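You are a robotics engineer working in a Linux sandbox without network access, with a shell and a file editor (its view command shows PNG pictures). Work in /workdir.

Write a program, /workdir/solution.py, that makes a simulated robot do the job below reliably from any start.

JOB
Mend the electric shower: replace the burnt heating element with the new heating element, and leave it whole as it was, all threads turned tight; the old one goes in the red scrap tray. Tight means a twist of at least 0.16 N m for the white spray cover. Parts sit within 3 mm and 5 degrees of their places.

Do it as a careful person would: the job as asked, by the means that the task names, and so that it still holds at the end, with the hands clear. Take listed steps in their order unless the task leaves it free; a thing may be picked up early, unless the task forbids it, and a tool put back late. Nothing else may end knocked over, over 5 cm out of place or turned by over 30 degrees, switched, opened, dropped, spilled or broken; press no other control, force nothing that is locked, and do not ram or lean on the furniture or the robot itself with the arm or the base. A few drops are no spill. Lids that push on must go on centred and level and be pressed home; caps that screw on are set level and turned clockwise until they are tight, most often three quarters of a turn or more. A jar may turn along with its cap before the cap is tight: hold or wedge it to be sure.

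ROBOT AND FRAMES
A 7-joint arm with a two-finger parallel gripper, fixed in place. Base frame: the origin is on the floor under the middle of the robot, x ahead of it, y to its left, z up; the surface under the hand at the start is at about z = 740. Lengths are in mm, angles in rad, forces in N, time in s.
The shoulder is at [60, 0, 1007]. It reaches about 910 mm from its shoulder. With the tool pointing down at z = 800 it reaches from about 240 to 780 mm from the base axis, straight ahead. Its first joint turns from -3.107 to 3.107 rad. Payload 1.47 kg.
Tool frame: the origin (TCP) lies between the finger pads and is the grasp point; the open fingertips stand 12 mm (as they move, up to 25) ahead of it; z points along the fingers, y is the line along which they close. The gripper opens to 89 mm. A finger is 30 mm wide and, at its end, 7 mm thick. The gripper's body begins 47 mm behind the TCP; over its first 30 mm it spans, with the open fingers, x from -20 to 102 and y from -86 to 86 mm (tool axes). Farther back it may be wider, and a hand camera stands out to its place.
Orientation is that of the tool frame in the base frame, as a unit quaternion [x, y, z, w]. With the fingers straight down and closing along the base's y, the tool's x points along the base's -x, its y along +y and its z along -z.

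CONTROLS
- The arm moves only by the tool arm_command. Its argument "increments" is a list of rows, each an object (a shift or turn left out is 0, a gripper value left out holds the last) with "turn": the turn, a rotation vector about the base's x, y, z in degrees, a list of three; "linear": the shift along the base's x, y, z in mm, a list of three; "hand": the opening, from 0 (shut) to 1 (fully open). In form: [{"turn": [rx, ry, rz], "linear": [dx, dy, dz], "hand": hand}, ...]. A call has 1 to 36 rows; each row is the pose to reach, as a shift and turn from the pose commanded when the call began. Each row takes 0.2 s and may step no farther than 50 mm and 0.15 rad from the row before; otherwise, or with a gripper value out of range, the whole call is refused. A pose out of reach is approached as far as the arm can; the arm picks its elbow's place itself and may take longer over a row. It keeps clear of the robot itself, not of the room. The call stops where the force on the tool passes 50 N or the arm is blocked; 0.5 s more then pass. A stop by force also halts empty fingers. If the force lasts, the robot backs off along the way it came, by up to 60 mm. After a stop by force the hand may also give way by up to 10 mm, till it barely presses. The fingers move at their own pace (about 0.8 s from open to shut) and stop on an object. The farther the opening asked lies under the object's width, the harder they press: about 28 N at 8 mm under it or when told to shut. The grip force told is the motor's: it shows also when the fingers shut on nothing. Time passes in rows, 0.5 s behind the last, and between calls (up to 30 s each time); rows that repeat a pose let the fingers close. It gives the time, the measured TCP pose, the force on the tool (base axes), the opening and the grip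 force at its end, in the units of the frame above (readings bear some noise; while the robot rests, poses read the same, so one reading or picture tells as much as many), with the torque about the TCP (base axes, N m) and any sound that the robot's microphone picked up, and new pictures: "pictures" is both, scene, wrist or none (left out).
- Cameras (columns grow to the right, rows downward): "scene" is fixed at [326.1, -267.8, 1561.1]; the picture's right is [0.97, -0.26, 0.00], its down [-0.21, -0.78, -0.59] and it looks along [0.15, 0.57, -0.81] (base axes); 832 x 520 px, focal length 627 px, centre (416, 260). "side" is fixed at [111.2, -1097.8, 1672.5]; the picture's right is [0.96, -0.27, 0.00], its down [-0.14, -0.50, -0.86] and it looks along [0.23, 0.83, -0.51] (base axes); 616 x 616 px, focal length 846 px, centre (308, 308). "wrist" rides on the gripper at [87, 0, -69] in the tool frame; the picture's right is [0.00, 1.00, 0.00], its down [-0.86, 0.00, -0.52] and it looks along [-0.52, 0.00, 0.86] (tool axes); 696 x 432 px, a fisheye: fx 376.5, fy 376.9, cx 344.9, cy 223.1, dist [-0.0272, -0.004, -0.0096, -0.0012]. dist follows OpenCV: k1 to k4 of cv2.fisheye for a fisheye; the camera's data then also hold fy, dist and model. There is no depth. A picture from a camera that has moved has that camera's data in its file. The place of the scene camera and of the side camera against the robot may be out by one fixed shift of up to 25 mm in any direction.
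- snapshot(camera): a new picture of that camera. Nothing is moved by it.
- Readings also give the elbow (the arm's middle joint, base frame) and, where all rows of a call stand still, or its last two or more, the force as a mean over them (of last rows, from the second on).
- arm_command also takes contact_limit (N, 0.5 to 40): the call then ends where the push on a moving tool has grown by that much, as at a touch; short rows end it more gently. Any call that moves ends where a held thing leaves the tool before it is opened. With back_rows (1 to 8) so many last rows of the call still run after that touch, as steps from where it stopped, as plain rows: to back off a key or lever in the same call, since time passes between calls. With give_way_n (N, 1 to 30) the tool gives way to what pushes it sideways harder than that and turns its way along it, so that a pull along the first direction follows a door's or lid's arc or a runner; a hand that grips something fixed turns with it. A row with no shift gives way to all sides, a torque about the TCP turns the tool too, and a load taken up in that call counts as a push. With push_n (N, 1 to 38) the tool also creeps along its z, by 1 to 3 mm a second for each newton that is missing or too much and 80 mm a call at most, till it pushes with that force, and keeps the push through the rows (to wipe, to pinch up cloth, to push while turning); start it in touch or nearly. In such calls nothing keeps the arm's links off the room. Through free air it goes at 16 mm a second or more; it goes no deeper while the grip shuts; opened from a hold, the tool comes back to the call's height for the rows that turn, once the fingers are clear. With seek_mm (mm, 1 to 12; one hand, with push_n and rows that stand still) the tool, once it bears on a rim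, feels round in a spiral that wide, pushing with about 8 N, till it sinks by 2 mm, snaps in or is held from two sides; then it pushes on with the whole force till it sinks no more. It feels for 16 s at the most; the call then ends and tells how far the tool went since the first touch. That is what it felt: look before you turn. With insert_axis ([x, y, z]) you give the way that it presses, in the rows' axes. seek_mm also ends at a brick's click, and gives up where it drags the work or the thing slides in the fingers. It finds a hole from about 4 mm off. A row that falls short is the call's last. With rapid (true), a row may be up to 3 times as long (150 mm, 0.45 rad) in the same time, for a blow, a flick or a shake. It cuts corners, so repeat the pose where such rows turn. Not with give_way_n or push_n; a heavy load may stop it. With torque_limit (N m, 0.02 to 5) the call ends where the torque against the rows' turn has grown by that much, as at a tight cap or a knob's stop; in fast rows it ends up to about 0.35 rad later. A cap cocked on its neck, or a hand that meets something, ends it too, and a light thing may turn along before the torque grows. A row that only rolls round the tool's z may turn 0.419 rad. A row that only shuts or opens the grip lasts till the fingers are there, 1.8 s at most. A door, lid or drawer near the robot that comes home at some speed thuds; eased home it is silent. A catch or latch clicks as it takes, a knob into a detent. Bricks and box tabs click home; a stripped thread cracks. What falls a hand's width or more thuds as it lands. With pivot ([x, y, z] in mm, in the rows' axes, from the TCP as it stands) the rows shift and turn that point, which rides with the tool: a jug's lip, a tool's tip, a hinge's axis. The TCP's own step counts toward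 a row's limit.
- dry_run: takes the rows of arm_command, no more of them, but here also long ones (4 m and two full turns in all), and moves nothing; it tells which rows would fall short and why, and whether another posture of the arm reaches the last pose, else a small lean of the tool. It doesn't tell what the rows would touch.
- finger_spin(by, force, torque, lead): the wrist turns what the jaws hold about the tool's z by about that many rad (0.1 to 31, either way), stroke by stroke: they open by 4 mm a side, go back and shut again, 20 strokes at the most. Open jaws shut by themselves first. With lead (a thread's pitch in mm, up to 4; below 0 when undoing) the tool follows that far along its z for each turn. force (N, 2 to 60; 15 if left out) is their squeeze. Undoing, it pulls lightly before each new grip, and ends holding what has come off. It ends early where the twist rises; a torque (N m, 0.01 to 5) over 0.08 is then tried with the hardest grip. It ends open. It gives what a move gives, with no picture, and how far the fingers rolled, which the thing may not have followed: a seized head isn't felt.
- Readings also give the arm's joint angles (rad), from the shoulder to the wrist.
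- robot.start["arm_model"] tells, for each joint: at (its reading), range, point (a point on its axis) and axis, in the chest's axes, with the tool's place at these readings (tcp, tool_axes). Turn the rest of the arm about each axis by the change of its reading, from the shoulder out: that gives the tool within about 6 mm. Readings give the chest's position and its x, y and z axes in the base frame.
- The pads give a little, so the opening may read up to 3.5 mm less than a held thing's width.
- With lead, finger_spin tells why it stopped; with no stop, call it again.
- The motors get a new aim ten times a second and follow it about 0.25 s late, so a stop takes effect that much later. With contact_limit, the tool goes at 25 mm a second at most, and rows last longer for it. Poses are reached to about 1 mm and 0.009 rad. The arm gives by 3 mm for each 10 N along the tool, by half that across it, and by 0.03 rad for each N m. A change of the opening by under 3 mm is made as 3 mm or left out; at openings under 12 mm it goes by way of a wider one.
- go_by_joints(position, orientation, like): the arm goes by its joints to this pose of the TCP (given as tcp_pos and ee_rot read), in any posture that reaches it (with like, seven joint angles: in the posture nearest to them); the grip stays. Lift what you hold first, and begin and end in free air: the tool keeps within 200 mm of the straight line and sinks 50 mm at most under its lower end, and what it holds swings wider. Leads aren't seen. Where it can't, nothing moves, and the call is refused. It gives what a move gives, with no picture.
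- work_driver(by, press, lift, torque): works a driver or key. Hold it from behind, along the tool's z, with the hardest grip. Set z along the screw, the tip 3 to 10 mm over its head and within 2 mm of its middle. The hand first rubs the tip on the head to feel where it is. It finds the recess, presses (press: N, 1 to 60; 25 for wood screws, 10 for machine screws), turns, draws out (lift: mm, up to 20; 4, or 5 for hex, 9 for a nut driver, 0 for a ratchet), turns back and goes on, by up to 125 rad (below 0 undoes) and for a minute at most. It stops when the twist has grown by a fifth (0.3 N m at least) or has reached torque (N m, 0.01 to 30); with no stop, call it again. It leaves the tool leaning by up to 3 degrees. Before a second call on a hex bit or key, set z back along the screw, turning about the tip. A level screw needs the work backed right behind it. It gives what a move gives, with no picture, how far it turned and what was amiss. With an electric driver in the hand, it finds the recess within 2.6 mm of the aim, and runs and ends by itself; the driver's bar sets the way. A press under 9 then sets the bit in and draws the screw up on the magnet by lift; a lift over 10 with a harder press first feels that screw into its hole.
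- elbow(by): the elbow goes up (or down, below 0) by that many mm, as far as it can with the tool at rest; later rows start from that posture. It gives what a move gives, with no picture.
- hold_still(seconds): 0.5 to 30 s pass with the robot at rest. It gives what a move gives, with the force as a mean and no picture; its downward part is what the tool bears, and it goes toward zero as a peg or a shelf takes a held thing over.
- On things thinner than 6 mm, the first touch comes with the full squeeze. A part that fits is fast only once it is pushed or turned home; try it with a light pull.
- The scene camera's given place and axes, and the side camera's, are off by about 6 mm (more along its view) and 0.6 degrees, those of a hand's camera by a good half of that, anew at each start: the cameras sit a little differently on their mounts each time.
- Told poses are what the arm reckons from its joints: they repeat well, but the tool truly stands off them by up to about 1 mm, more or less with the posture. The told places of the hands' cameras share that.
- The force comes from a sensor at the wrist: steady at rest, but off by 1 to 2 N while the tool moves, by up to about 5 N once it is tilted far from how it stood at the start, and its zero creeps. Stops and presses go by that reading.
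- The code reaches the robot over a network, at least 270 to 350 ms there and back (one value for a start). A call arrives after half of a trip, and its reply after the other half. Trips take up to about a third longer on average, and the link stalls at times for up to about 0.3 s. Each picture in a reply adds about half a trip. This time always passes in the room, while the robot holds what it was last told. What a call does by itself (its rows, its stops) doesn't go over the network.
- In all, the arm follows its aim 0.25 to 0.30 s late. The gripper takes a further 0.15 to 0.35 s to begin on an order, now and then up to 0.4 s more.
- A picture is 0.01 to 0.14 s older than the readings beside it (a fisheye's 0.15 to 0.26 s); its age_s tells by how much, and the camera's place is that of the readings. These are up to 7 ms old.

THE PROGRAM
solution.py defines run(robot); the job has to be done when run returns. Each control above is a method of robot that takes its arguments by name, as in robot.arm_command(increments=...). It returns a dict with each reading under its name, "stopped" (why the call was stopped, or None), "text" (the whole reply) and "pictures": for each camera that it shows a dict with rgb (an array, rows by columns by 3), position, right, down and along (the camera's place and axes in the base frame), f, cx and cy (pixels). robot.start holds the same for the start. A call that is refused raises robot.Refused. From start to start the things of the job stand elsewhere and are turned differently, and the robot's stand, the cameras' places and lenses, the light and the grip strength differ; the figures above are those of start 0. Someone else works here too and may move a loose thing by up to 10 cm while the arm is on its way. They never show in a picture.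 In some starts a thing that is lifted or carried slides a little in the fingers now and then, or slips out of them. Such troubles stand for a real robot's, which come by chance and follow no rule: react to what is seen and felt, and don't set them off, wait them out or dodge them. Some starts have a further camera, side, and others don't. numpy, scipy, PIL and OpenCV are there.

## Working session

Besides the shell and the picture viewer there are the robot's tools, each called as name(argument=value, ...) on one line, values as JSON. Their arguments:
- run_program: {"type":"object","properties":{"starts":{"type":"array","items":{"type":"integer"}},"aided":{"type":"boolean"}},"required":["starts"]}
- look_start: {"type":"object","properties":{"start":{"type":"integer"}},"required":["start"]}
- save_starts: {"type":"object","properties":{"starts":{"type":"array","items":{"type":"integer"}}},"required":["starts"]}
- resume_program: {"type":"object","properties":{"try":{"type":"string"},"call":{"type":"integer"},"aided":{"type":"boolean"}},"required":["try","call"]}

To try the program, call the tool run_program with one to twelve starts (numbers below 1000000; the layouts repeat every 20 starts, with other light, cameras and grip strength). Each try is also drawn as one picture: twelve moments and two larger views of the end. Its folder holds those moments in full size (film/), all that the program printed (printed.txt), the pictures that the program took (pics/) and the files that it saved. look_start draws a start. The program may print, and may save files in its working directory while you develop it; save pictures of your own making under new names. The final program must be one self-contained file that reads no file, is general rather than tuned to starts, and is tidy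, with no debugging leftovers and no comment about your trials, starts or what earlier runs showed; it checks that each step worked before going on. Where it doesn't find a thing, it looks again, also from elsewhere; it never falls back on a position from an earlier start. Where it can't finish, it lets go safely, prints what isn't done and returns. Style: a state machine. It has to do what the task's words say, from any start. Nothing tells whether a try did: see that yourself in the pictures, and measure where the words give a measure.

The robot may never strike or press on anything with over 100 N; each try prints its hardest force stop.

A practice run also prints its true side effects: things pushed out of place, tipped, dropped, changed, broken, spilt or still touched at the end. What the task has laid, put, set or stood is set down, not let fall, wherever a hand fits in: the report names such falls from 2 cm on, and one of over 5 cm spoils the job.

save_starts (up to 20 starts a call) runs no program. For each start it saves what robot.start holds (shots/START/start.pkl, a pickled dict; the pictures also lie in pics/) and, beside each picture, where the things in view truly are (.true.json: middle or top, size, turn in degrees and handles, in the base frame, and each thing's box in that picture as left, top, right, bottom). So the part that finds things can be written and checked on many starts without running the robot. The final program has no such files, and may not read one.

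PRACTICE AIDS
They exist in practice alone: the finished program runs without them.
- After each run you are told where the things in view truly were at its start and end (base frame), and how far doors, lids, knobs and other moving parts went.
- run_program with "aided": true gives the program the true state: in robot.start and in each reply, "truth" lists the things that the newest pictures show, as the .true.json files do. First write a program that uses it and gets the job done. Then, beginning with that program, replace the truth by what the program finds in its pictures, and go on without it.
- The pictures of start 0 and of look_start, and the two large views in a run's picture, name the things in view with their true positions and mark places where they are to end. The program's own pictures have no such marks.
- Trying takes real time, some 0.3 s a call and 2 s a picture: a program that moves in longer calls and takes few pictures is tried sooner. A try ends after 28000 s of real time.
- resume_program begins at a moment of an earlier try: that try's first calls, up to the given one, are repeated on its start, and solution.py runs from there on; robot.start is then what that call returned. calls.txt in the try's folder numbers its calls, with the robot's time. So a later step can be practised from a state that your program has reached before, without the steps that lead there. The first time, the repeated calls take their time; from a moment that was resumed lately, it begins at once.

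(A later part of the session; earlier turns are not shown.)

```bash
cd /workdir/dev; cat src/50_plan.py src/55_scout.py src/58_grip.py
```

```text
# ---------------------------------------------------------------- what stands on the table

class Solid:
    """The upright prism under a convex part."""

    def __init__(self, points):
        self.sides, self.top = ConvexHull(points[:, :2]).equations, points[:, 2].max()

    def gaps(self, points):
        return np.maximum((points[..., :2] @ self.sides[:, :2].T + self.sides[:, 2]).max(-1), points[..., 2] - self.top)


class Bench:
    """The table, the known things on it, and the patches that no picture showed bare."""

    CELL, CORNER, CELLS = 4.0, np.array([100.0, -950.0]), (225, 475)
    TALL, LEAN = 272.0, 0.45    # whatever is unknown counts as a leaflet that tall, leaning back by that slope

    def __init__(self, height):
        self.height = height
        self.poses, self.solids = {}, {}
        self.table = np.ones(self.CELLS, bool)
        self.gap_to_unknown = np.zeros(self.CELLS)

    def put(self, shape, pose):
        self.poses[shape] = pose
        self.solids[shape] = [Solid(pose @ points) for _, points in shape.parts]

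    def take(self, shape):
        self.poses.pop(shape, None)
        self.solids.pop(shape, None)

    def surface(self, corner=CORNER, cells=CELLS, cell=CELL):
        """A grid of points on the table."""
        level = corner + np.moveaxis(np.indices(cells), 0, 2) * cell
        return np.dstack([level, np.full(cells, self.height)])

    def lookup(self, chart, points):
        cells = np.clip(((points[..., :2] - self.CORNER) / self.CELL).round().astype(int), 0, np.array(self.CELLS) - 1)
        return chart[cells[..., 0], cells[..., 1]]

    def gaps(self, points, skip=()):
        """How far points are from the known things."""
        gaps = [solid.gaps(points) for shape, solids in self.solids.items() if shape not in skip for solid in solids]
        return np.min(gaps + [np.full(points.shape[:-1], 1e3)], axis=0)

    def over_table(self, points):
        return self.lookup(ndimage.binary_fill_holes(self.table), points)

    def bears(self, shape, points, within):
        """Whether some points of a thing lie over the table, and that near to it or to something else that is known."""
        above = points[:, 2].min() - self.height
        return self.over_table(points.mean(0)) and above > -10 and min(above, self.gaps(points, [shape]).min()) < within

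    def floor(self, point, skip=()):
        """The height of the surface under a point."""
        return max([self.height] + [solid.top for shape, solids in self.solids.items() if shape not in skip for solid in solids
                                    if solid.top < point[2] and solid.gaps(point * [1, 1, 0]) < 0])

    def chart(self, views):
        grid = self.surface()
        bare = np.dstack([view.shows([table], grid)[0] for view in views]).max(2) > 0.6
        patches, _ = ndimage.label(ndimage.binary_opening(bare | (self.gaps(grid) < 14), iterations=3))
        self.table = patches == np.bincount(patches[patches > 0]).argmax()
        self.table |= ~ndimage.binary_opening(~self.table, np.ones((9, 9)), border_value=1)
        unknown = ~self.table
        unknown[:int(np.median(self.table.argmax(0)[self.table.any(0)])) + 6] = False      # before the front edge
        self.gap_to_unknown = ndimage.distance_transform_edt(~unknown) * self.CELL

    def clearance(self, points, skip=()):
        """The least gap between points and all that stands on the table."""
        above = points[:, 2] - self.height
        unknown = np.maximum(self.lookup(self.gap_to_unknown, points - np.outer(above, self.LEAN * X)), above - self.TALL)
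        return float(np.minimum(unknown, self.gaps(points, skip)).min())

    def spots(self, near, room):
        """Free places on the table, the best first: with so much room round them, near a place and in easy reach."""
        grid = self.surface()[::5, ::5].reshape(-1, 3)
        free = np.minimum(self.lookup(ndimage.distance_transform_edt(self.table) * self.CELL, grid), self.gaps(grid))
        strain = np.maximum(np.linalg.norm(grid[:, :2], axis=1) - 600, 0)
        merit = np.minimum(free, room) - 0.2 * np.linalg.norm(grid - near, axis=1) - 0.5 * strain
        return [grid[index] for index in np.argsort(-merit)[:400] if free[index] > 0.55 * room]


# ---------------------------------------------------------------- getting about

def box_surface(low, high, spacing):
    edges = [np.linspace(a, b, int((b - a) / spacing) + 2) for a, b in zip(low, high)]
    points = np.array(list(itertools.product(*edges)))
    return points[np.any((points == low) | (points == high), axis=1)]


HAND_BODY = np.vstack([box_surface([-20, -86, -77], [102, 86, -47], 24), box_surface([62, -25, -95], [112, 25, -47], 24),
                       box_surface([-75, -30, -135], [-35, 30, -85], 24)]
                      + [circle(52, z, 12) for z in range(-290, -79, 35)])
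NOTHING = np.zeros((0, 3))


@lru_cache(maxsize=None)
def finger_points(opening):
    return np.vstack([box_surface(low, high, 9) for low, high in finger_boxes(opening)])


class Pilot:
    """Takes the hand, and what it holds, from place to place without meeting anything."""

    MARGIN = 14.0
    SAG = 14.0          # a load may have slid that far out of the fingers
    LOOSE = 92.0        # loose things may have been moved: long ways lead over the tallest of them

    def __init__(self, arm, camera, bench):
        self.arm, self.camera, self.bench, self.kinematics = arm, camera, bench, arm.kinematics
        self.load = NOTHING

    def clearance(self, pose, floor=0.0):
        points = pose @ np.vstack([HAND_BODY, finger_points(round(self.arm.opening)), self.load, self.load + [0, 0, self.SAG]])
        return min(self.bench.clearance(points), points[:, 2].min() - self.bench.height - floor)

    def can_work(self, grasp, skip=(), room=9.0):
        """Whether the arm reaches a grasp, with so much room round the hand."""
        body = grasp.pose @ HAND_BODY
        return (body[:, 2].min() - self.bench.height >= 9 and self.bench.clearance(body) >= room
                and self.bench.clearance(grasp.fingers, skip) >= 0
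                and self.kinematics.posture(grasp.hover, grasp.pose) is not None)

    def is_cramped(self, pose):
        """Whether the arm has to fold up so far for a pose that it may go over into an awkward posture."""
        return self.kinematics.wrist_distance(pose) < 370

    def is_roomy(self, grasp):
        return not self.is_cramped(grasp.pose) and self.can_work(grasp, room=30.0)

    def ways(self, goal, then):
        """Ways to a pose, the lowest first: straight, or as the joints would go if the wrist has to turn over."""
        kinematics, start = self.kinematics, self.arm.aim
        posture = kinematics.posture(goal, *then)
        heights = np.arange(min(start.p[2], goal.p[2]), self.bench.height + 420, 10)
        floor = self.LOOSE if level_distance(start.p, goal.p) > 40 else 0.0
        for by_joints, height in itertools.product((False, True), heights):
            first, last = start.at_height(max(height, start.p[2])), goal.at_height(max(height, goal.p[2]))
            if not by_joints:
                way = [first] + straight_way(first, last)
            else:
                ends = kinematics.follow(self.arm.joints, first), posture if posture is None else kinematics.follow(posture, last)
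                if ends[0] is None or ends[1] is None:
                    continue
                way = [first] + kinematics.joint_way(*ends)[1:-1] + [last]
            if all(self.clearance(pose, floor) >= self.MARGIN for pose in way) and (
                    by_joints or kinematics.follow(self.arm.joints, *way, goal, *then) is not None):
                yield way

    def unwind(self):
        """Brings the arm back into its usual posture, high over the table."""
        arm, bearing = self.arm, np.clip(self.kinematics.bearing(self.arm.pose.p), -60, 60)
        place = np.r_[self.kinematics.shoulder[:2], self.bench.height + 370] + 490 * direction(bearing)
        arm.strive(arm.aim.at_height(max(arm.aim.p[2], place[2] - 40)))
        arm.strive(Pose(place, aligning(arm.aim.R[:, 2], -UP) @ arm.aim.R))
        home = Pose(place, hand_axes(bearing))
        posture = self.kinematics.posture(home)
        try:
            arm.swing(home, posture)
        except arm.robot.Refused:
            halfway = (arm.joints + posture) / 2
            arm.swing(self.kinematics.forward(halfway)[0], halfway)
            arm.swing(home, posture)

    def travel(self, goal, *then):
        """Goes to a pose, in a posture from which the further poses lie straight on."""
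        awkward = abs(self.arm.joints[2]) > 1.0 and not self.arm.holding and level_distance(self.arm.aim.p, goal.p) > 40
        way = None if awkward else next(self.ways(goal, then), None)
        if way is None:
            self.unwind()
            way = next(self.ways(goal, then), None)
        if way is None:
            raise Trouble("there is no free way for the hand")
        corners = [self.arm.aim] + way + [goal]
        self.arm.trace([pose for a, b in zip(corners, corners[1:]) if np.abs(a.step_to(b)).max() > 1e-3
                        for pose in straight_way(a, b)] + [goal])

    def viewpoint(self, target, distance, side=0.0, pitch=31.0):
        """A free pose for a look at a target, as near as may be to one asked; or None."""
        for extra, swing, tip in itertools.product((0, 60, 140), (0, 40, -40, 90, -90), (0, -16, 16, -31, 30)):
            pose = self.camera.aimed(target, distance + extra, self.kinematics.bearing(target) + side + swing, pitch + tip)
            if (self.clearance(pose, self.LOOSE) >= self.MARGIN and 290 < self.kinematics.wrist_distance(pose) < 695
                    and self.kinematics.posture(pose) is not None):
                return pose
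        return None

    def look_at(self, target, distance, side=0.0, pitch=31.0):
        """A view of a target from above; `side` is the camera's heading, counted from the arm's."""
        pose = self.viewpoint(target, distance, side, pitch)
        if pose is None:
            raise Trouble("a place cannot be looked at")
        self.travel(pose)
        return self.camera.look(self.load)


# ---------------------------------------------------------------- looking for things

def guises(shape):
    return (COVER, FALLEN_COVER) if shape is COVER else (shape,)


class Scout:
    """Finds the shower and the loose things, and enters them on the bench."""

    def __init__(self, pilot):
        self.pilot, self.camera, self.bench = pilot, pilot.camera, pilot.bench
        self.views, self.shower = [], None
        self.bench.put(ROBOT, Pose(pilot.kinematics.shoulder).at_height(self.bench.height))

    def sweep(self, side=0.0):
        """Views of the whole table from high up."""
        kinematics = self.pilot.kinematics
        foot = self.bench.poses[ROBOT].p
        bearings = (-32, 8, 45) if kinematics.bearing(self.pilot.arm.pose.p) < 8 else (45, 8, -32)
        return [self.pilot.look_at(foot + 520 * direction(bearing), 500, side) for bearing in bearings]

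    def candidates(self, shape, views, around=None, rise=0.0):
        """Likely poses of a thing, the best first: all over the table, or round a place."""
        corner, cells = (Bench.CORNER, 2 * np.array(Bench.CELLS)) if around is None else (around[:2] - 200, (200, 200))
        surface = self.bench.surface(corner, cells, 2.0) + rise * UP
        poses = []
        for _, pose in sorted((hit for view in views for hit in search(view, shape, surface)), key=lambda hit: -hit[0]):
            if self.bench.over_table(pose.p) and all(level_distance(pose.p, other.p) > 20 for other in poses):
                poses.append(pose)
        return poses[:4]

    def spot(self, shape, views, around=None):
        """The pose of a thing that the views show resting in its usual way, or None."""
        return next(filter(None, (measure(views, shape, guess) for guess in self.candidates(shape, views, around))), None)

    def find(self, shape):
        """The pose of a loose thing: it is looked for where it was last, then all over the table."""
        for side in (0, 50):
            for place in self.places(shape, side):
                pose = self.examine(shape, place, side)
                if pose and shape is not TRAY and level_distance(pose.p, place) > 50:
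                    pose = self.examine(shape, pose.p, side)
                if pose:
                    self.bench.put(shape, pose)
                    return pose
        raise Impasse(f"the {shape.name} was not found")

    def places(self, shape, side):
        if shape in self.bench.poses:
            yield self.bench.poses[shape].p
        views = self.sweep(side)
        for guise in guises(shape):
            yield from (pose.p for pose in self.candidates(guise, views))

    def examine(self, shape, place, side):
        """The pose of a thing near a place, or None."""
        floor, distance = np.r_[place[:2], self.bench.height], 200 + 1.2 * shape.radius
        target = floor + (PLATE_TOP if level_distance(place, self.shower.p) < 90 else shape.radius / 2) * UP
        stands = [(side, 31)] if shape is TRAY else [(side, 31), (side + 70, 0), (side - 70, 0)]
        if not all(self.pilot.viewpoint(target, distance, *stand) for stand in stands):
            return None
        views = [self.pilot.look_at(target, distance, *stand) for stand in stands]
        if shape is TRAY:
            return self.spot(shape, views, around=place)
        poses = (self.settled(shape, views, pose) for pose in self.sightings(shape, views, floor) if pose)
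        pose = next((pose for pose in poses if self.bench.bears(shape, pose @ shape.points, 15)), None)
        if pose and shape is CUP:
            return self.tell_ends(pose)
        if not pose and shape in ELEMENTS and level_distance(place, self.shower.p) < 30 and not self.socket_is_empty():
            return self.shower @ Pose(SEATS[shape] * UP)
        return pose

    def sightings(self, shape, views, floor):
        """For each likely place in the views: the pose of the thing there, or None."""
        if shape is COVER:
            for rise in (0, COVER_SEAT - COVER_SKIRT):
                for guess in self.candidates(COVER, views, floor, rise)[:2]:
                    yield recognise_cover(views, guess)
        for guise in guises(shape):
            for lump in [lump for lump in lumps(views, guise, floor) if self.bench.bears(shape, lump[None], 1.4 * shape.radius)][:3]:
                yield recognise(views, guise, lump)

    def settled(self, shape, views, pose):
        """A pose made exact if it is nearly one of lying flat on the table, or if nothing is near to prop the thing up."""
        up, rise = min(shape.rests, key=lambda rest: tilt_of(pose.R @ rest[0]))
        slant, above = tilt_of(pose.R @ up), pose.p[2] - self.bench.height - rise
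        alone = self.bench.gaps(pose @ shape.points * [1, 1, 0], [shape]).min() > 10
        if slant < (4 if shape is COVER and up[2] else 25) and -20 < above < (20 if alone else 3.5):
            flat = Pose(pose.p - above * UP, aligning(pose.R @ up, UP) @ pose.R)
            return measure(views[::-1], shape, flat) or pose
        return pose

    def tell_ends(self, cup):
        """The cup's pose with its z to the closed end, from a look at one of the ends."""
        bearing, other_way = self.pilot.kinematics.bearing(cup.p), Pose(0 * UP, turn(X, 180))
        if cup.R[:, 2] @ (direction(bearing) + 2 * UP) < 0:
            cup = cup @ other_way
        face, tilt = cup @ Pose(CUP_HALF * UP), tilt_of(cup.R[:, 2])
        side = wrap(heading_of(cup.R[:, 2]) - bearing) if tilt > 45 else 0
        return cup @ other_way if unevenness(self.pilot.look_at(face.p, 220, side, 31 - tilt / 2), face) > 0.2 else cup

    def socket_is_empty(self):
        socket = self.shower @ Pose(SOCKET_TOP * UP)
        return find_socket(self.pilot.look_at(socket.p, 180), socket) is not None

    def survey(self, side):
        """Finds the shower and charts the table."""
        views = self.sweep(side)
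        for guess in self.candidates(COVER, views, rise=COVER_SEAT - COVER_SKIRT):
            views.append(self.pilot.look_at(guess.p, 280, side))
            cover = measure(views, COVER, guess)
            if cover:
                self.views = views + [self.pilot.look_at(cover.p + [x, y, -COVER_SEAT], 430, side)
                                      for x, y in ((-130, -170), (-130, 170), (10, 170))]
                self.chart(cover)
                return
        raise Trouble("the shower was not found")

    def calibrate(self, height):
        """Corrects the camera on the cover, whose height is known, and charts the table anew."""
        cover = self.bench.poses[COVER].at_height(height)
        self.views += [self.pilot.look_at(cover.p, distance, side, pitch) for distance, side, pitch in (
            (170, 0, 25), (150, 90, 0), (160, 140, -5), (250, 70, 15),
            (250, -70, 15), (160, -140, -5), (150, -90, 0), (150, 0, 0))]
        self.chart(calibrate(self.camera, self.views, cover, height))

    def chart(self, cover):
        foot = cover.p - COVER_SEAT * UP
        wide = [view for view in self.views if view.eye.p[2] > foot[2] + 350]
        patches = [Patch(view, SHOWER, foot) for view in wide]
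        guess = max((Pose(foot, turn(UP, heading)) for heading in SHOWER.headings),
                    key=lambda pose: sum(patch.overlap(pose)[0].sum() for patch in patches))
        self.shower, _ = fit_shape(wide, SHOWER, guess, swivel(UP, 100))
        self.bench.height = foot[2]
        self.bench.put(SHOWER_BODY, self.shower)
        self.bench.put(COVER, cover)
        self.bench.chart(self.views)
        for shape in (TRAY, BOARD, NEW_ELEMENT):
            pose = self.spot(shape, wide)
            if pose:
                self.bench.put(shape, pose)
        self.bench.chart(self.views)


# ---------------------------------------------------------------- ways to grip

HOVER = 60.0            # distance from a grip at which the hand takes a last look
KNOB_OPENING = 58
WALL = 3.0              # thickness of the cover's wall
PLUG_PITCH = 55.0       # an element taken off the table at this pitch can be stood up by turning the wrist


class Grasp:
    """A pose of the hand at a thing, with the opening before the grip and the width gripped.

    The hand comes from the direction `way`.  With `feel`, it first dips to touch the surface that is to be
    2 mm under its shut fingertips.  A part that is held `ready` can go straight on to the shower.
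    """

    def __init__(self, pose, opening, width=0.0, cost=0.0, way=UP, feel=False, ready=False):
        self.pose, self.opening, self.width, self.cost, self.feel, self.ready = pose, opening, width, cost, feel, ready
        self.hover = pose.shifted(HOVER * way)
        self.dip = feel * (2 + (fingertip(opening) - fingertip(width)) * pose.R[2, 2])

    @cached_property
    def fingers(self):
        """Points of the open fingers where they come the lowest."""
        return self.pose.shifted(-max(self.dip - 2, 0) * UP) @ finger_points(self.opening)

    def resembles(self, other):
        step = self.pose.step_to(other.pose)
        return np.linalg.norm(step[:3]) < 3.5 and np.linalg.norm(step[3:]) < 0.15


def reaching(spot, axes, width, normal, depth):
    """The hand's pose with its pads at a spot and its fingertips so deep beyond that, against a normal."""
    tip = fingertip(width)
    pose = hand_with([-11 * np.clip(2 * axes[:, 0] @ normal, -1, 1), 0, tip - 5.5], spot, axes)
    foremost = np.min((pose @ fingertip_corners(width) - spot) @ normal)
    return pose.shifted(-(depth + foremost) * normal)


def axial_grasp(shape, pose, axes, cost=0.0, snug=False):
    """Across the axis of the cover's knob, of the cup or of an element that stands; `snug` for want of room."""
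    axis = pose.R[:, 2]
    ready = axes[:, 2] @ axis < -0.995
    if shape is COVER:
        hand = reaching(pose @ (11 * UP), axes, 2 * KNOB_RADIUS, axis, 7.2)
        return Grasp(hand, KNOB_OPENING, 2 * KNOB_RADIUS, cost, way=-axes[:, 2], ready=ready)
    rise, width = (12.0, 50) if shape is CUP else (7.5, 20)
    depth, play = (4.0, 8) if snug else (10.0, 24)
    return Grasp(reaching(pose @ (rise * UP), axes, width, UP, depth), width + play, width, cost + 2 * snug, ready=ready)


def rim_grasp(cover, axes, side, cost):
    """Pinches the wall of the cover that lies upside down, on one side of the hand."""
    spot = cover @ ((8 - COVER_SKIRT) * UP) + side * (COVER_RADIUS - WALL / 2) * axes[:, 1]
    return Grasp(reaching(spot, axes, WALL, -cover.R[:, 2], 8.0), 26, WALL, cost, way=-cover.R[:, 2])


def round_grasps(shape, pose, facing, crowded):
    """Grips at the cover or the cup: the more in line with its axis, the better."""
    axis = pose.R[:, 2]
    standing = abs(axis[2]) > 0.998
    headings = facing + np.arange(0, 360, 45) if standing else heading_of(-axis) + np.array([0, 180])
    for heading, snug in itertools.product(headings, {False, crowded and shape is CUP}):
        in_line = -np.degrees(np.arctan2(axis @ direction(heading), axis[2]))
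        for pitch in [in_line] * int(abs(in_line) < 55) + [55, 45, 35, 20, 0, -20, -35]:
            cost = abs(wrap(in_line - pitch)) / 25 + abs(wrap(heading - facing)) / 400 + (pitch < -19)
            if shape is not COVER or axis[2] > -0.5:
                yield axial_grasp(shape, pose, hand_axes(heading, pitch), cost, snug)
            elif abs(wrap(in_line - pitch)) > 120:
                yield from (rim_grasp(pose, hand_axes(heading, pitch), side, cost) for side in (1, -1))


def element_grasps(element, bench, crowded):
    """Grips at an element that lies: the one for plugging it in, then others across it and from end to end.

    Where it is crowded, also narrower ones, and askew ones that turn it into line as they shut."""

    def grasp(spot, heading, pitch, opening, width, cost, ready=False):
        place, axes = element @ spot, hand_axes(heading_of(-element.R[:, 2]) + heading, pitch)
        depth = place[2] - bench.floor(place, ELEMENTS) - 2
        slant = tilt_of(abs(element.R.T @ axes[:, 2])[::-1])
        cost += 0 if ready else slant / 25 + 3 * (slant > 65)
        return Grasp(reaching(place, axes, width, UP, min(depth, 10)), opening, width, cost, feel=depth < 12, ready=ready)

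    if abs(element.R[2, 0]) > 0.999 and element.p[2] < bench.height + ELEMENT_RADIUS + 2:
        yield grasp(21 * UP, 0, PLUG_PITCH, 38, 20, -2, ready=True)
    kinds = [(21 * UP, 0, 38, 20, 0), (12 * UP, 0, 38, 20, 0.5), (0 * UP, 90, 68, 54, 2)]
    if crowded:
        kinds += [(-10 * UP, 0, 42, 24, 2), (21 * UP, 0, 29, 20, 2), (4 * UP, 0, 28, 19, 3)]
        kinds += [(along * UP, skew, 44, 20, 5) for along in (18, 0) for skew in (25, -25)]
        kinds += [(side * Y, 90 + skew, opening, 54, cost + abs(side) / 5 + abs(skew) / 8)
                  for side in range(-8, 9, 2) for skew in range(-10, 11, 5) if abs(side) + abs(skew) / 2 < 10
                  for opening, cost in ((68, 2), (62, 4))]
    for (spot, heading, *rest), flip, pitch in itertools.product(kinds, (0, 180), (0, 10, -10, 20, -20, 35, -35, 50)):
        yield grasp(spot, heading + flip, pitch, *rest)
```

```bash
cd /workdir/dev; cat src/60_job.py
```

```text
# ---------------------------------------------------------------- handling the parts

THREAD_LENGTH, THREAD_PITCH = 6.0, 2.5
TIGHT = 0.27            # N m, well over the 0.16 N m asked for


class Fitter:
    """What the hand can do with the part that is being worked on."""

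    def __init__(self, robot):
        self.arm = Arm(robot)
        self.camera = Camera(self.arm)
        self.bench = Bench(740.0)
        self.pilot = Pilot(self.arm, self.camera, self.bench)
        self.scout = Scout(self.pilot)
        self.part = self.in_hand = None
        self.failed_grasps = []

    @property
    def facing(self):
        return heading_of(self.scout.shower.R[:, 0])

    def on_axis(self, height):
        """A pose on the shower's axis, so high over the table."""
        return self.scout.shower @ Pose(height * UP)

    # ---- taking

    def grasps(self, pose, crowded=False):
        if self.part in ELEMENTS:
            return element_grasps(pose, self.bench, crowded)
        return round_grasps(self.part, pose, self.facing, crowded)

    def choose_grasp(self, pose):
        """A plain grasp if there is ample room for one, else the best of all."""
        with contextlib.suppress(Impasse):
            grasp = self.best(self.grasps(pose))
            if self.bench.clearance(grasp.fingers, [self.part]) > 6 and not any(map(grasp.resembles, self.failed_grasps)):
                return grasp
        return self.best(self.grasps(pose, crowded=True))

    def best(self, grasps):
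        """The workable grasp that costs the least, leaves the fingers the most room and has not failed before."""
        def rank(grasp):
            failures = sum(map(grasp.resembles, self.failed_grasps))
            return grasp.cost + 2 * failures - min(8, self.bench.clearance(grasp.fingers, [self.part]))

        for grasp in sorted(grasps, key=rank):
            if self.pilot.can_work(grasp, [self.part]):
                return grasp
        raise Impasse(f"there is no room for the hand with the {self.part.name}")

    def approach(self, plan):
        """Goes over the part, makes sure of its pose and puts the open fingers round it.  Gives pose and grasp."""
        expected = self.bench.poses[self.part]
        grasp = plan(expected)
        self.pilot.travel(grasp.hover, grasp.pose)
        pose = measure([self.camera.look()], self.part, expected) or self.scout.find(self.part)
        self.bench.put(self.part, pose)
        if level_distance(pose.p, expected.p) > 8:
            raise Trouble(f"the {self.part.name} has moved")
        grasp = plan(pose)
        self.pilot.travel(grasp.hover, grasp.pose)
        self.arm.grip(grasp.opening)
        self.failed_grasps.append(grasp)        # till it holds
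        if grasp.feel:
            if abs(self.touch_down(grasp.pose.shifted(-grasp.dip * UP))) > 3:
                raise Trouble(f"the fingers did not get down beside the {self.part.name}")
            self.arm.shift(grasp.dip * UP)
        else:
            self.arm.lower(grasp.pose)
        return pose, grasp

    def shut(self, width):
        self.arm.grip(0)
        if not -8 < self.arm.opening - width < 5:
            raise Trouble(f"the grip missed the {self.part.name}")
        self.arm.holding, self.arm.gripped, self.failed_grasps = True, self.arm.opening, []

    def carry(self, in_hand):
        """Notes that the part now goes with the hand, in this pose of the tool frame."""
        if self.part not in ELEMENTS:
            axis = in_hand.R[:, 2]
            in_hand = Pose(in_hand.p, rotation(Y * np.arctan2(axis[0], axis[2])) @ rotation(-X * np.arcsin(axis[1])))
        self.in_hand, self.pilot.load = in_hand, in_hand @ self.part.points
        self.bench.take(self.part)

    def look_in_hand(self):
        """Measures how the cover or the cup sits in the fingers, and tells whether it could."""
        seen = self.part not in ELEMENTS and measure_held(self.camera.look(), self.part, self.in_hand)
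        if seen:
            self.carry(seen)
        return bool(seen)

    # ---- putting

    def pitches(self):
        """The hand's pitches that put the held part down at rest, or as nearly as the table allows; the usual way first."""
        def clears_table(pitch):
            return abs(pitch) < 60 and (self.put_down(0 * UP, 0, pitch).pose @ HAND_BODY)[:, 2].min() > 11

        ups = [self.in_hand.R @ up for up, _ in self.part.rests]
        exact = [float(np.degrees(np.arctan2(up[0], -up[2]))) for up in ups if abs(up[1]) < 0.7]
        nearest = [next(filter(clears_table, pitch - np.sign(pitch) * np.arange(0, 28, 3)), None) for pitch in exact]
        return [pitch for pitch in nearest if pitch is not None] or [50.0, -50.0]

    def put_down(self, spot, heading, pitch, cost=0.0):
        """The grasp in which the held part has come down on a spot."""
        axes = hand_axes(heading, pitch)
        lowest = min((self.pilot.load @ axes[2]).min(), (fingertip_corners(self.arm.opening) @ axes[2]).min() - 2)
        pose = hand_with(self.in_hand.p, spot, axes).at_height(spot[2] - lowest)
        return Grasp(pose, round(self.arm.opening) + 20, cost=cost + 3 * self.pilot.is_cramped(pose))

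    def out_of_the_way(self, place, distance):
        """Whether a place is so far from where there is other work to do."""
        work = [self.scout.shower, self.bench.poses.get(NEW_ELEMENT)]
        return all(level_distance(place, pose.p) > distance for pose in work if pose)

    def parking(self):
        """A spot on the table, a heading and a pitch for putting the held part down so that it is easy to take again."""
        spots = [spot for spot in self.bench.spots(near=self.scout.shower @ (-150 * X), room=130) if self.out_of_the_way(spot, 240)]
        for pitch, spot in itertools.product(self.pitches(), spots):
            bearing = self.arm.kinematics.bearing(spot)
            sides = [70, -70, 110, -110, 30, -30, 150, -150, 0]
            for heading in [self.facing] * (self.part not in ELEMENTS) + [bearing + side for side in sides]:
                first = self.put_down(spot, heading, pitch)
                if self.pilot.is_roomy(first) and self.pilot.is_roomy(
                        min(self.grasps(first.pose @ self.in_hand), key=lambda grasp: grasp.cost)):
                    return spot, heading, pitch
        raise Trouble("there is no free place on the table")

    def touch_down(self, pose, early=4.0, late=5.0, force=3.0):
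        """Comes down on to a pose till it touches, and gives how far above that pose it did."""
        if not self.arm.move(pose.shifted(early * UP), pace=5.0, contact_limit=max(force, 5.0)):
            if not self.arm.move(pose.shifted(-late * UP), pace=1.5, contact_limit=force, rest=1):
                return -late
        return self.arm.pose.p[2] - pose.p[2]

    def release(self):
        """Lets go and rises clear."""
        arm, pinching = self.arm, self.arm.holding and self.arm.gripped < 3 * WALL
        if self.in_hand:
            self.bench.put(self.part, arm.pose @ self.in_hand)
        self.in_hand, self.pilot.load = None, NOTHING
        arm.grip(min(arm.opening + 20, OPEN))
        if pinching:
            arm.shift(-35 * self.bench.poses[COVER].R[:, 2], pace=10.0)
        arm.strive(arm.aim.shifted(np.clip(self.bench.height + 300 - arm.pose.p[2], 0, HOVER) * UP))
        arm.aim = arm.pose
        arm.grip(OPEN)

    # ---- work on the shower

    def feel_top(self, height, within=4.0):
        """Touches the top of what stands on the shower's axis, at about a height, with shut fingers.  Gives the true height."""
        pose = Pose(self.on_axis(0).p, hand_axes(self.facing)).at_height(height + fingertip(0))
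        self.pilot.travel(pose.shifted(45 * UP), pose)
        self.arm.move(pose.shifted((within + 12) * UP), opening=0, rest=3)
        if abs(self.touch_down(pose, early=within, late=within + 1, force=2.0)) > within:
            raise Trouble(f"the {self.part.name} is not at its place on the shower")
        return self.arm.pose.p[2] - fingertip(0)

    def at_knob(self, rise, side):
        """The hand's pose at the knob of the cover, which stands so far above its seat."""
        cover = self.on_axis(COVER_SEAT + rise)
        return axial_grasp(COVER, cover, hand_axes(self.arm.kinematics.bearing(cover.p) + side)).pose

    def approach_knob(self):
        """Puts the open fingers round the knob of the cover on the shower, and gives how far that is above its seat."""
        cover, _ = self.approach(lambda pose: axial_grasp(COVER, pose, hand_axes(self.facing)))
        return float(np.clip(cover.p[2] - self.on_axis(COVER_SEAT).p[2], 0, THREAD_LENGTH))

    def grip_knob(self, rise, side):
        """Lets go of the knob, rolls the hand to a side and grips again."""
        self.arm.grip(KNOB_OPENING)
        self.arm.move(self.at_knob(rise, 0))
        self.arm.settle(self.at_knob(rise, side))
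        self.shut(2 * KNOB_RADIUS)

    def turn_knob(self, rise, sense, pace, **limits):
        """Turns the gripped knob by half a turn along its thread: off (sense 1) or on (-1)."""
        shares = np.linspace(0, 1, round(180 / pace) + 1)[1:]
        return self.arm.trace([self.at_knob(rise + sense * share * THREAD_PITCH / 2, sense * (180 * share - 90))
                               for share in shares], **limits)

    def find_holes(self, socket, tips, axes):
        """Looks at the pins over the socket and taps round for the holes.

        `tips` is where the pins end in the tool frame.  Gives None once they are in, else a better idea of that place."""
        arm = self.arm
        arm.settle(hand_with(tips, socket @ (9 * UP), axes))
        view = self.camera.look()
        pins, socket = find_pins(view, Pose(view.hand @ tips, socket.R)), find_socket(view, socket)
        if pins is None or socket is None:
            raise Trouble("the pins or their holes are not seen")
        tips = view.hand.inverse() @ pins.p
        spots = np.array(list(itertools.product(np.arange(-3.0, 5.1, 0.25), np.arange(-1.0, 1.1, 0.25))))
        belief = np.exp(-0.5 * np.sum(((spots - PIN_LEAD) / [1.3, 0.35]) ** 2, axis=1))
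        for _ in range(9):
            x, y = spots[belief.argmax()]
            arm.settle(hand_with(tips, socket @ [x, y, 3.0], axes))
            arm.move(hand_with(tips, socket @ [x, y, -4.5], axes), pace=1.0, contact_limit=3.0, rest=1)
            tapped = socket.inverse() @ arm.pose @ tips
            if tapped[2] < -3.0:
                return None
            arm.shift(3 * UP)
            if abs(tapped[2]) > 1.6:
                break
            belief *= 1 - 0.9 * np.exp(-np.sum(((spots - tapped[:2]) / 0.7) ** 2, axis=1))
        return tips - axes.T @ UP * tapped[2]


# ---------------------------------------------------------------- the state machine

# The steps in their order: the part, whether it goes on, and the step in words.
STEPS = ((COVER, False, "taking the spray cover off"),
         (CUP, False, "taking the blue cup off"),
         (BURNT_ELEMENT, False, "putting the burnt heating element into the scrap tray"),
         (NEW_ELEMENT, True, "plugging the new heating element in"),
         (CUP, True, "putting the blue cup back on"),
         (COVER, True, "screwing the spray cover on tight"))
PATIENCE = 16           # decisions and troubles that one step may take


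class Job(Fitter):
    """Each state does something, checks it and gives the next state.

    survey -> gauge -> advance -> decide, and then for each step
        off:  unscrew | pull | pick -> park | scrap -> (locate) -> decide -> advance
        on:   pick -> (park -> locate -> decide -> pick) -> plug | set_on -> press | tighten -> inspect -> advance
    Any trouble leads to recover, and so to a fresh look for the part.
    """

    def __init__(self, robot):
        super().__init__(robot)
        self.part, self.fitting, self.step, self.tries = COVER, False, -1, 0
        self.tops, self.trouble = {}, None

    def run(self):
        state = self.survey
        while state:
            try:
                state = state()
            except (Trouble, self.arm.robot.Refused) as trouble:
                self.trouble, self.tries = trouble, self.tries + (4 if isinstance(trouble, Impasse) else 1)
                state = self.recover if self.tries < PATIENCE else self.give_up

    def is_seated(self, pose):
        off = self.on_axis(SEATS[self.part]).inverse() @ pose
        return level_distance(off.p, UP) < 6 and -4 < off.p[2] < 9 and tilt_of(off.R[:, 2]) < (3 if self.part is COVER else 8)

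    def is_put_away(self, pose):
        if self.part is BURNT_ELEMENT:
            return TRAY in self.bench.poses and all(abs(self.bench.poses[TRAY].inverse() @ pose.p) < [54, 34, 10])
        standing = tilt_of(pose.R[:, 2]) < 5 and abs(pose.p[2] - self.bench.height - self.part.lying.p[2]) < 5
        return standing and self.out_of_the_way(pose.p, 200)

    # ---- states that steer

    def survey(self):
        self.scout.survey(side=(0, 40, -40)[self.tries % 3])
        return self.gauge

    def gauge(self):
        """Feels the height of the cover and corrects the camera on it."""
        self.tops[COVER] = self.feel_top(self.on_axis(COVER_SEAT + KNOB_TOP).p[2], within=12.0)
        self.arm.shift(40 * UP, opening=OPEN)
        self.scout.calibrate(self.tops[COVER] - KNOB_TOP)
        for part in (CUP, BURNT_ELEMENT):
            self.bench.put(part, self.on_axis(SEATS[part]))
        return self.advance

    def advance(self):
        self.step, self.tries = self.step + 1, 0
        if self.step == len(STEPS):
            print("The shower is mended.")
            return None
        self.part, self.fitting, _ = STEPS[self.step]
        return self.locate if self.part is NEW_ELEMENT else self.decide

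    def locate(self):
        self.scout.find(self.part)
        return self.decide

    def decide(self):
        """Chooses the next state by where the part is."""
        self.tries += 1
        if self.tries > PATIENCE:
            raise Trouble(f"the {self.part.name} does not get to its place")
        pose = self.bench.poses[self.part]
        if self.is_seated(pose):
            if self.part is COVER:
                return self.tighten if self.fitting else self.unscrew
            return self.press if self.fitting else self.pull
        return self.advance if not self.fitting and self.is_put_away(pose) else self.pick

    def recover(self):
        """Puts down what is still in the hand, or gets the hand clear and looks again."""
        if self.in_hand and self.arm.holding:
            self.arm.shift(20 * UP)
            return self.park
        self.release()
        return self.locate if self.step >= 0 else self.survey

    def give_up(self):
        with contextlib.suppress(Trouble, self.arm.robot.Refused):
            if self.in_hand and self.arm.holding:
                self.arm.move(self.arm.aim.at_height(self.bench.height), pace=5.0, contact_limit=5.0)
        with contextlib.suppress(Trouble, self.arm.robot.Refused):
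            self.release()
        print(f"Stopped: {self.trouble}.  Not done:", "; ".join(words for *_, words in STEPS[max(self.step, 0):]))

    # ---- states that take a part

    def unscrew(self):
        rise = self.approach_knob()
        for _ in range(9):
            self.grip_knob(rise, -90)
            if rise > THREAD_LENGTH - 0.7:
                in_hand = self.arm.pose.inverse() @ self.on_axis(COVER_SEAT + rise)
                if not self.arm.shift(8 * UP, pace=2.0, contact_limit=8):
                    self.carry(in_hand)
                    return self.park
                self.arm.move(self.at_knob(rise, -90))
            self.turn_knob(rise, 1, pace=7.5)
            rise = min(rise + THREAD_PITCH / 2, THREAD_LENGTH)
        raise Trouble("the spray cover does not come off its thread")

    def pull(self):
        """Notes the height of the cup or the burnt element, and pulls it off the shower."""
        half, seat = self.part.points[:, 2].max(), self.on_axis(SEATS[self.part])
        top = self.feel_top(seat.p[2] + half)
        self.tops.setdefault(self.part, top)
        self.arm.shift(20 * UP)
        pose = seat.at_height(top - half)
        grasp = axial_grasp(self.part, pose, hand_axes(self.facing))
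        self.arm.grip(grasp.opening)
        self.arm.lower(grasp.pose)
        self.shut(grasp.width)
        self.carry(self.arm.pose.inverse() @ pose)
        self.arm.shift(30 * UP, pace=3.0, rest=1)
        return self.park if self.part is CUP else self.scrap

    def pick(self):
        """Takes the loose part, however it lies."""
        pose, grasp = self.approach(self.choose_grasp)
        self.shut(grasp.width)
        self.carry(grasp.pose.inverse() @ pose)
        self.arm.shift(40 * UP, pace=20.0)
        if self.part is BURNT_ELEMENT:
            return self.scrap
        if not (self.fitting and grasp.ready):
            return self.park
        return self.plug if self.part is NEW_ELEMENT else self.set_on

    # ---- states that put it somewhere

    def park(self):
        """Puts the part on a free spot of the table, the right way up if the grip allows it."""
        spot, heading, pitch = self.parking()
        pose = self.put_down(spot, heading, pitch).pose
        self.pilot.travel(pose.shifted(35 * UP), pose)
        seen = self.look_in_hand()
        pitch = min(self.pitches(), key=lambda now: abs(now - pitch))
        early = self.touch_down(self.put_down(spot, heading, pitch).pose, late=10.0)
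        if early > 30:
            raise Trouble("something is in the way")
        self.release()
        return self.decide if seen and abs(early) < 4 and abs(pitch) < 10 else self.locate

    def scrap(self):
        """Lays the burnt element in the tray, as flat as the grip allows."""
        tray = self.scout.find(TRAY)
        pose = self.best(self.put_down(tray @ (TRAY_FLOOR * UP), heading_of(tray.R[:, 0]) + side, share * pitch,
                                       cost=abs(np.sin(np.radians(side))) + (1 - share) * abs(pitch) / 5)
                         for pitch in self.pitches() for share in (1, 0.7, 0.4) for side in range(0, 360, 15)).pose
        self.pilot.travel(pose.shifted(45 * UP), pose)
        if self.touch_down(pose, early=6.0, late=10.0) > 14:
            raise Trouble("the burnt heating element met the tray's rim")
        self.release()
        self.scout.find(TRAY)
        return self.locate

    def plug(self):
        """Stands the new element up and puts its pins into the socket."""
        socket, axes = self.on_axis(SOCKET_TOP), hand_axes(self.facing + 180, PLUG_PITCH - 90)
        tips = self.in_hand @ (-ELEMENT_HALF * UP)
        # A touch on the flat plate beside the socket tells how low the pins hang.
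        beside = hand_with(tips, socket @ [0, 36, PLATE_TOP - SOCKET_TOP], axes)
        self.pilot.travel(beside.shifted(40 * UP), beside)
        tips = tips - axes.T @ UP * self.touch_down(beside, early=14.0, late=8.0)
        self.arm.shift(18 * UP)
        for _ in range(3):
            tips = self.find_holes(socket, tips, axes)
            if tips is None:
                self.arm.shift(-7 * UP, pace=1.0, contact_limit=6)
                self.release()
                self.bench.put(NEW_ELEMENT, self.on_axis(SEATS[NEW_ELEMENT]))
                return self.press
        raise Trouble("the pins did not find their holes")

    def set_on(self):
        """Sets the cup or the cover on the shower, centred and level."""
        place = self.on_axis(SEATS[self.part] + (THREAD_LENGTH if self.part is COVER else 1.0)).p

        def seated():
            return hand_with(self.in_hand.p, place, hand_axes(self.facing, self.pitches()[0]))

        def is_on():
            self.look_in_hand()
            return abs(self.arm.pose.p[2] - seated().p[2]) < 3

        self.pilot.travel(seated().shifted(80 * UP), seated())
        if not self.look_in_hand():
            raise Trouble(f"the {self.part.name} is not seen in the hand")
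        self.arm.settle(seated().at_height(self.arm.aim.p[2]))
        self.touch_down(seated(), early=10.0)
        if not is_on():
            self.arm.bear(10, seek_mm=5)
            if not is_on():
                raise Trouble(f"the {self.part.name} does not go on")
        self.release()
        return self.tighten if self.part is COVER else self.press

    # ---- states that make it fast

    def press(self):
        """Presses the cup or the new element with the fingertips till its top is as low as it was before."""
        top = self.tops[CUP if self.part is CUP else BURNT_ELEMENT]
        self.feel_top(top)
        for _ in range(3):
            for force in (18, 37):
                self.arm.bear(force, seconds=1.4, give_way_n=1.5)
            self.arm.shift(25 * UP, rest=5)
            if self.feel_top(top) - top < 0.6:
                self.arm.shift(HOVER * UP, opening=OPEN)
                return self.advance
        raise Trouble(f"the {self.part.name} does not go home")

    def tighten(self):
        rise = self.approach_knob()
        for _ in range(9):
            self.grip_knob(rise, 90)
            if self.turn_knob(rise - 0.6, -1, pace=4.5, torque_limit=0.2):
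                for _ in range(12):
                    self.arm.move(Pose(self.arm.aim.p, turn(UP, -1.5) @ self.arm.aim.R), rest=2)
                    if self.arm.twist > TIGHT:
                        self.release()
                        return self.inspect
            rise = max(rise - THREAD_PITCH / 2, 0)
        self.release()
        return self.start_over

    def inspect(self):
        """Checks that the tight cover is level and as low as it was before."""
        seat = self.on_axis(COVER_SEAT)
        found = fit_cover(self.pilot.look_at(seat.p, 170, 0, 10), seat, level=False)
        if not found:
            raise Trouble("the spray cover is not seen on the shower")
        self.bench.put(COVER, found[0])
        return self.advance if found[0].p[2] - seat.p[2] < 2 and tilt_of(found[0].R[:, 2]) < 2 else self.start_over

    def start_over(self):
        """Takes off a cover that has not run home on its thread."""
        self.tries += 2
        return self.unscrew


def run(robot):
    Job(robot).run()
```

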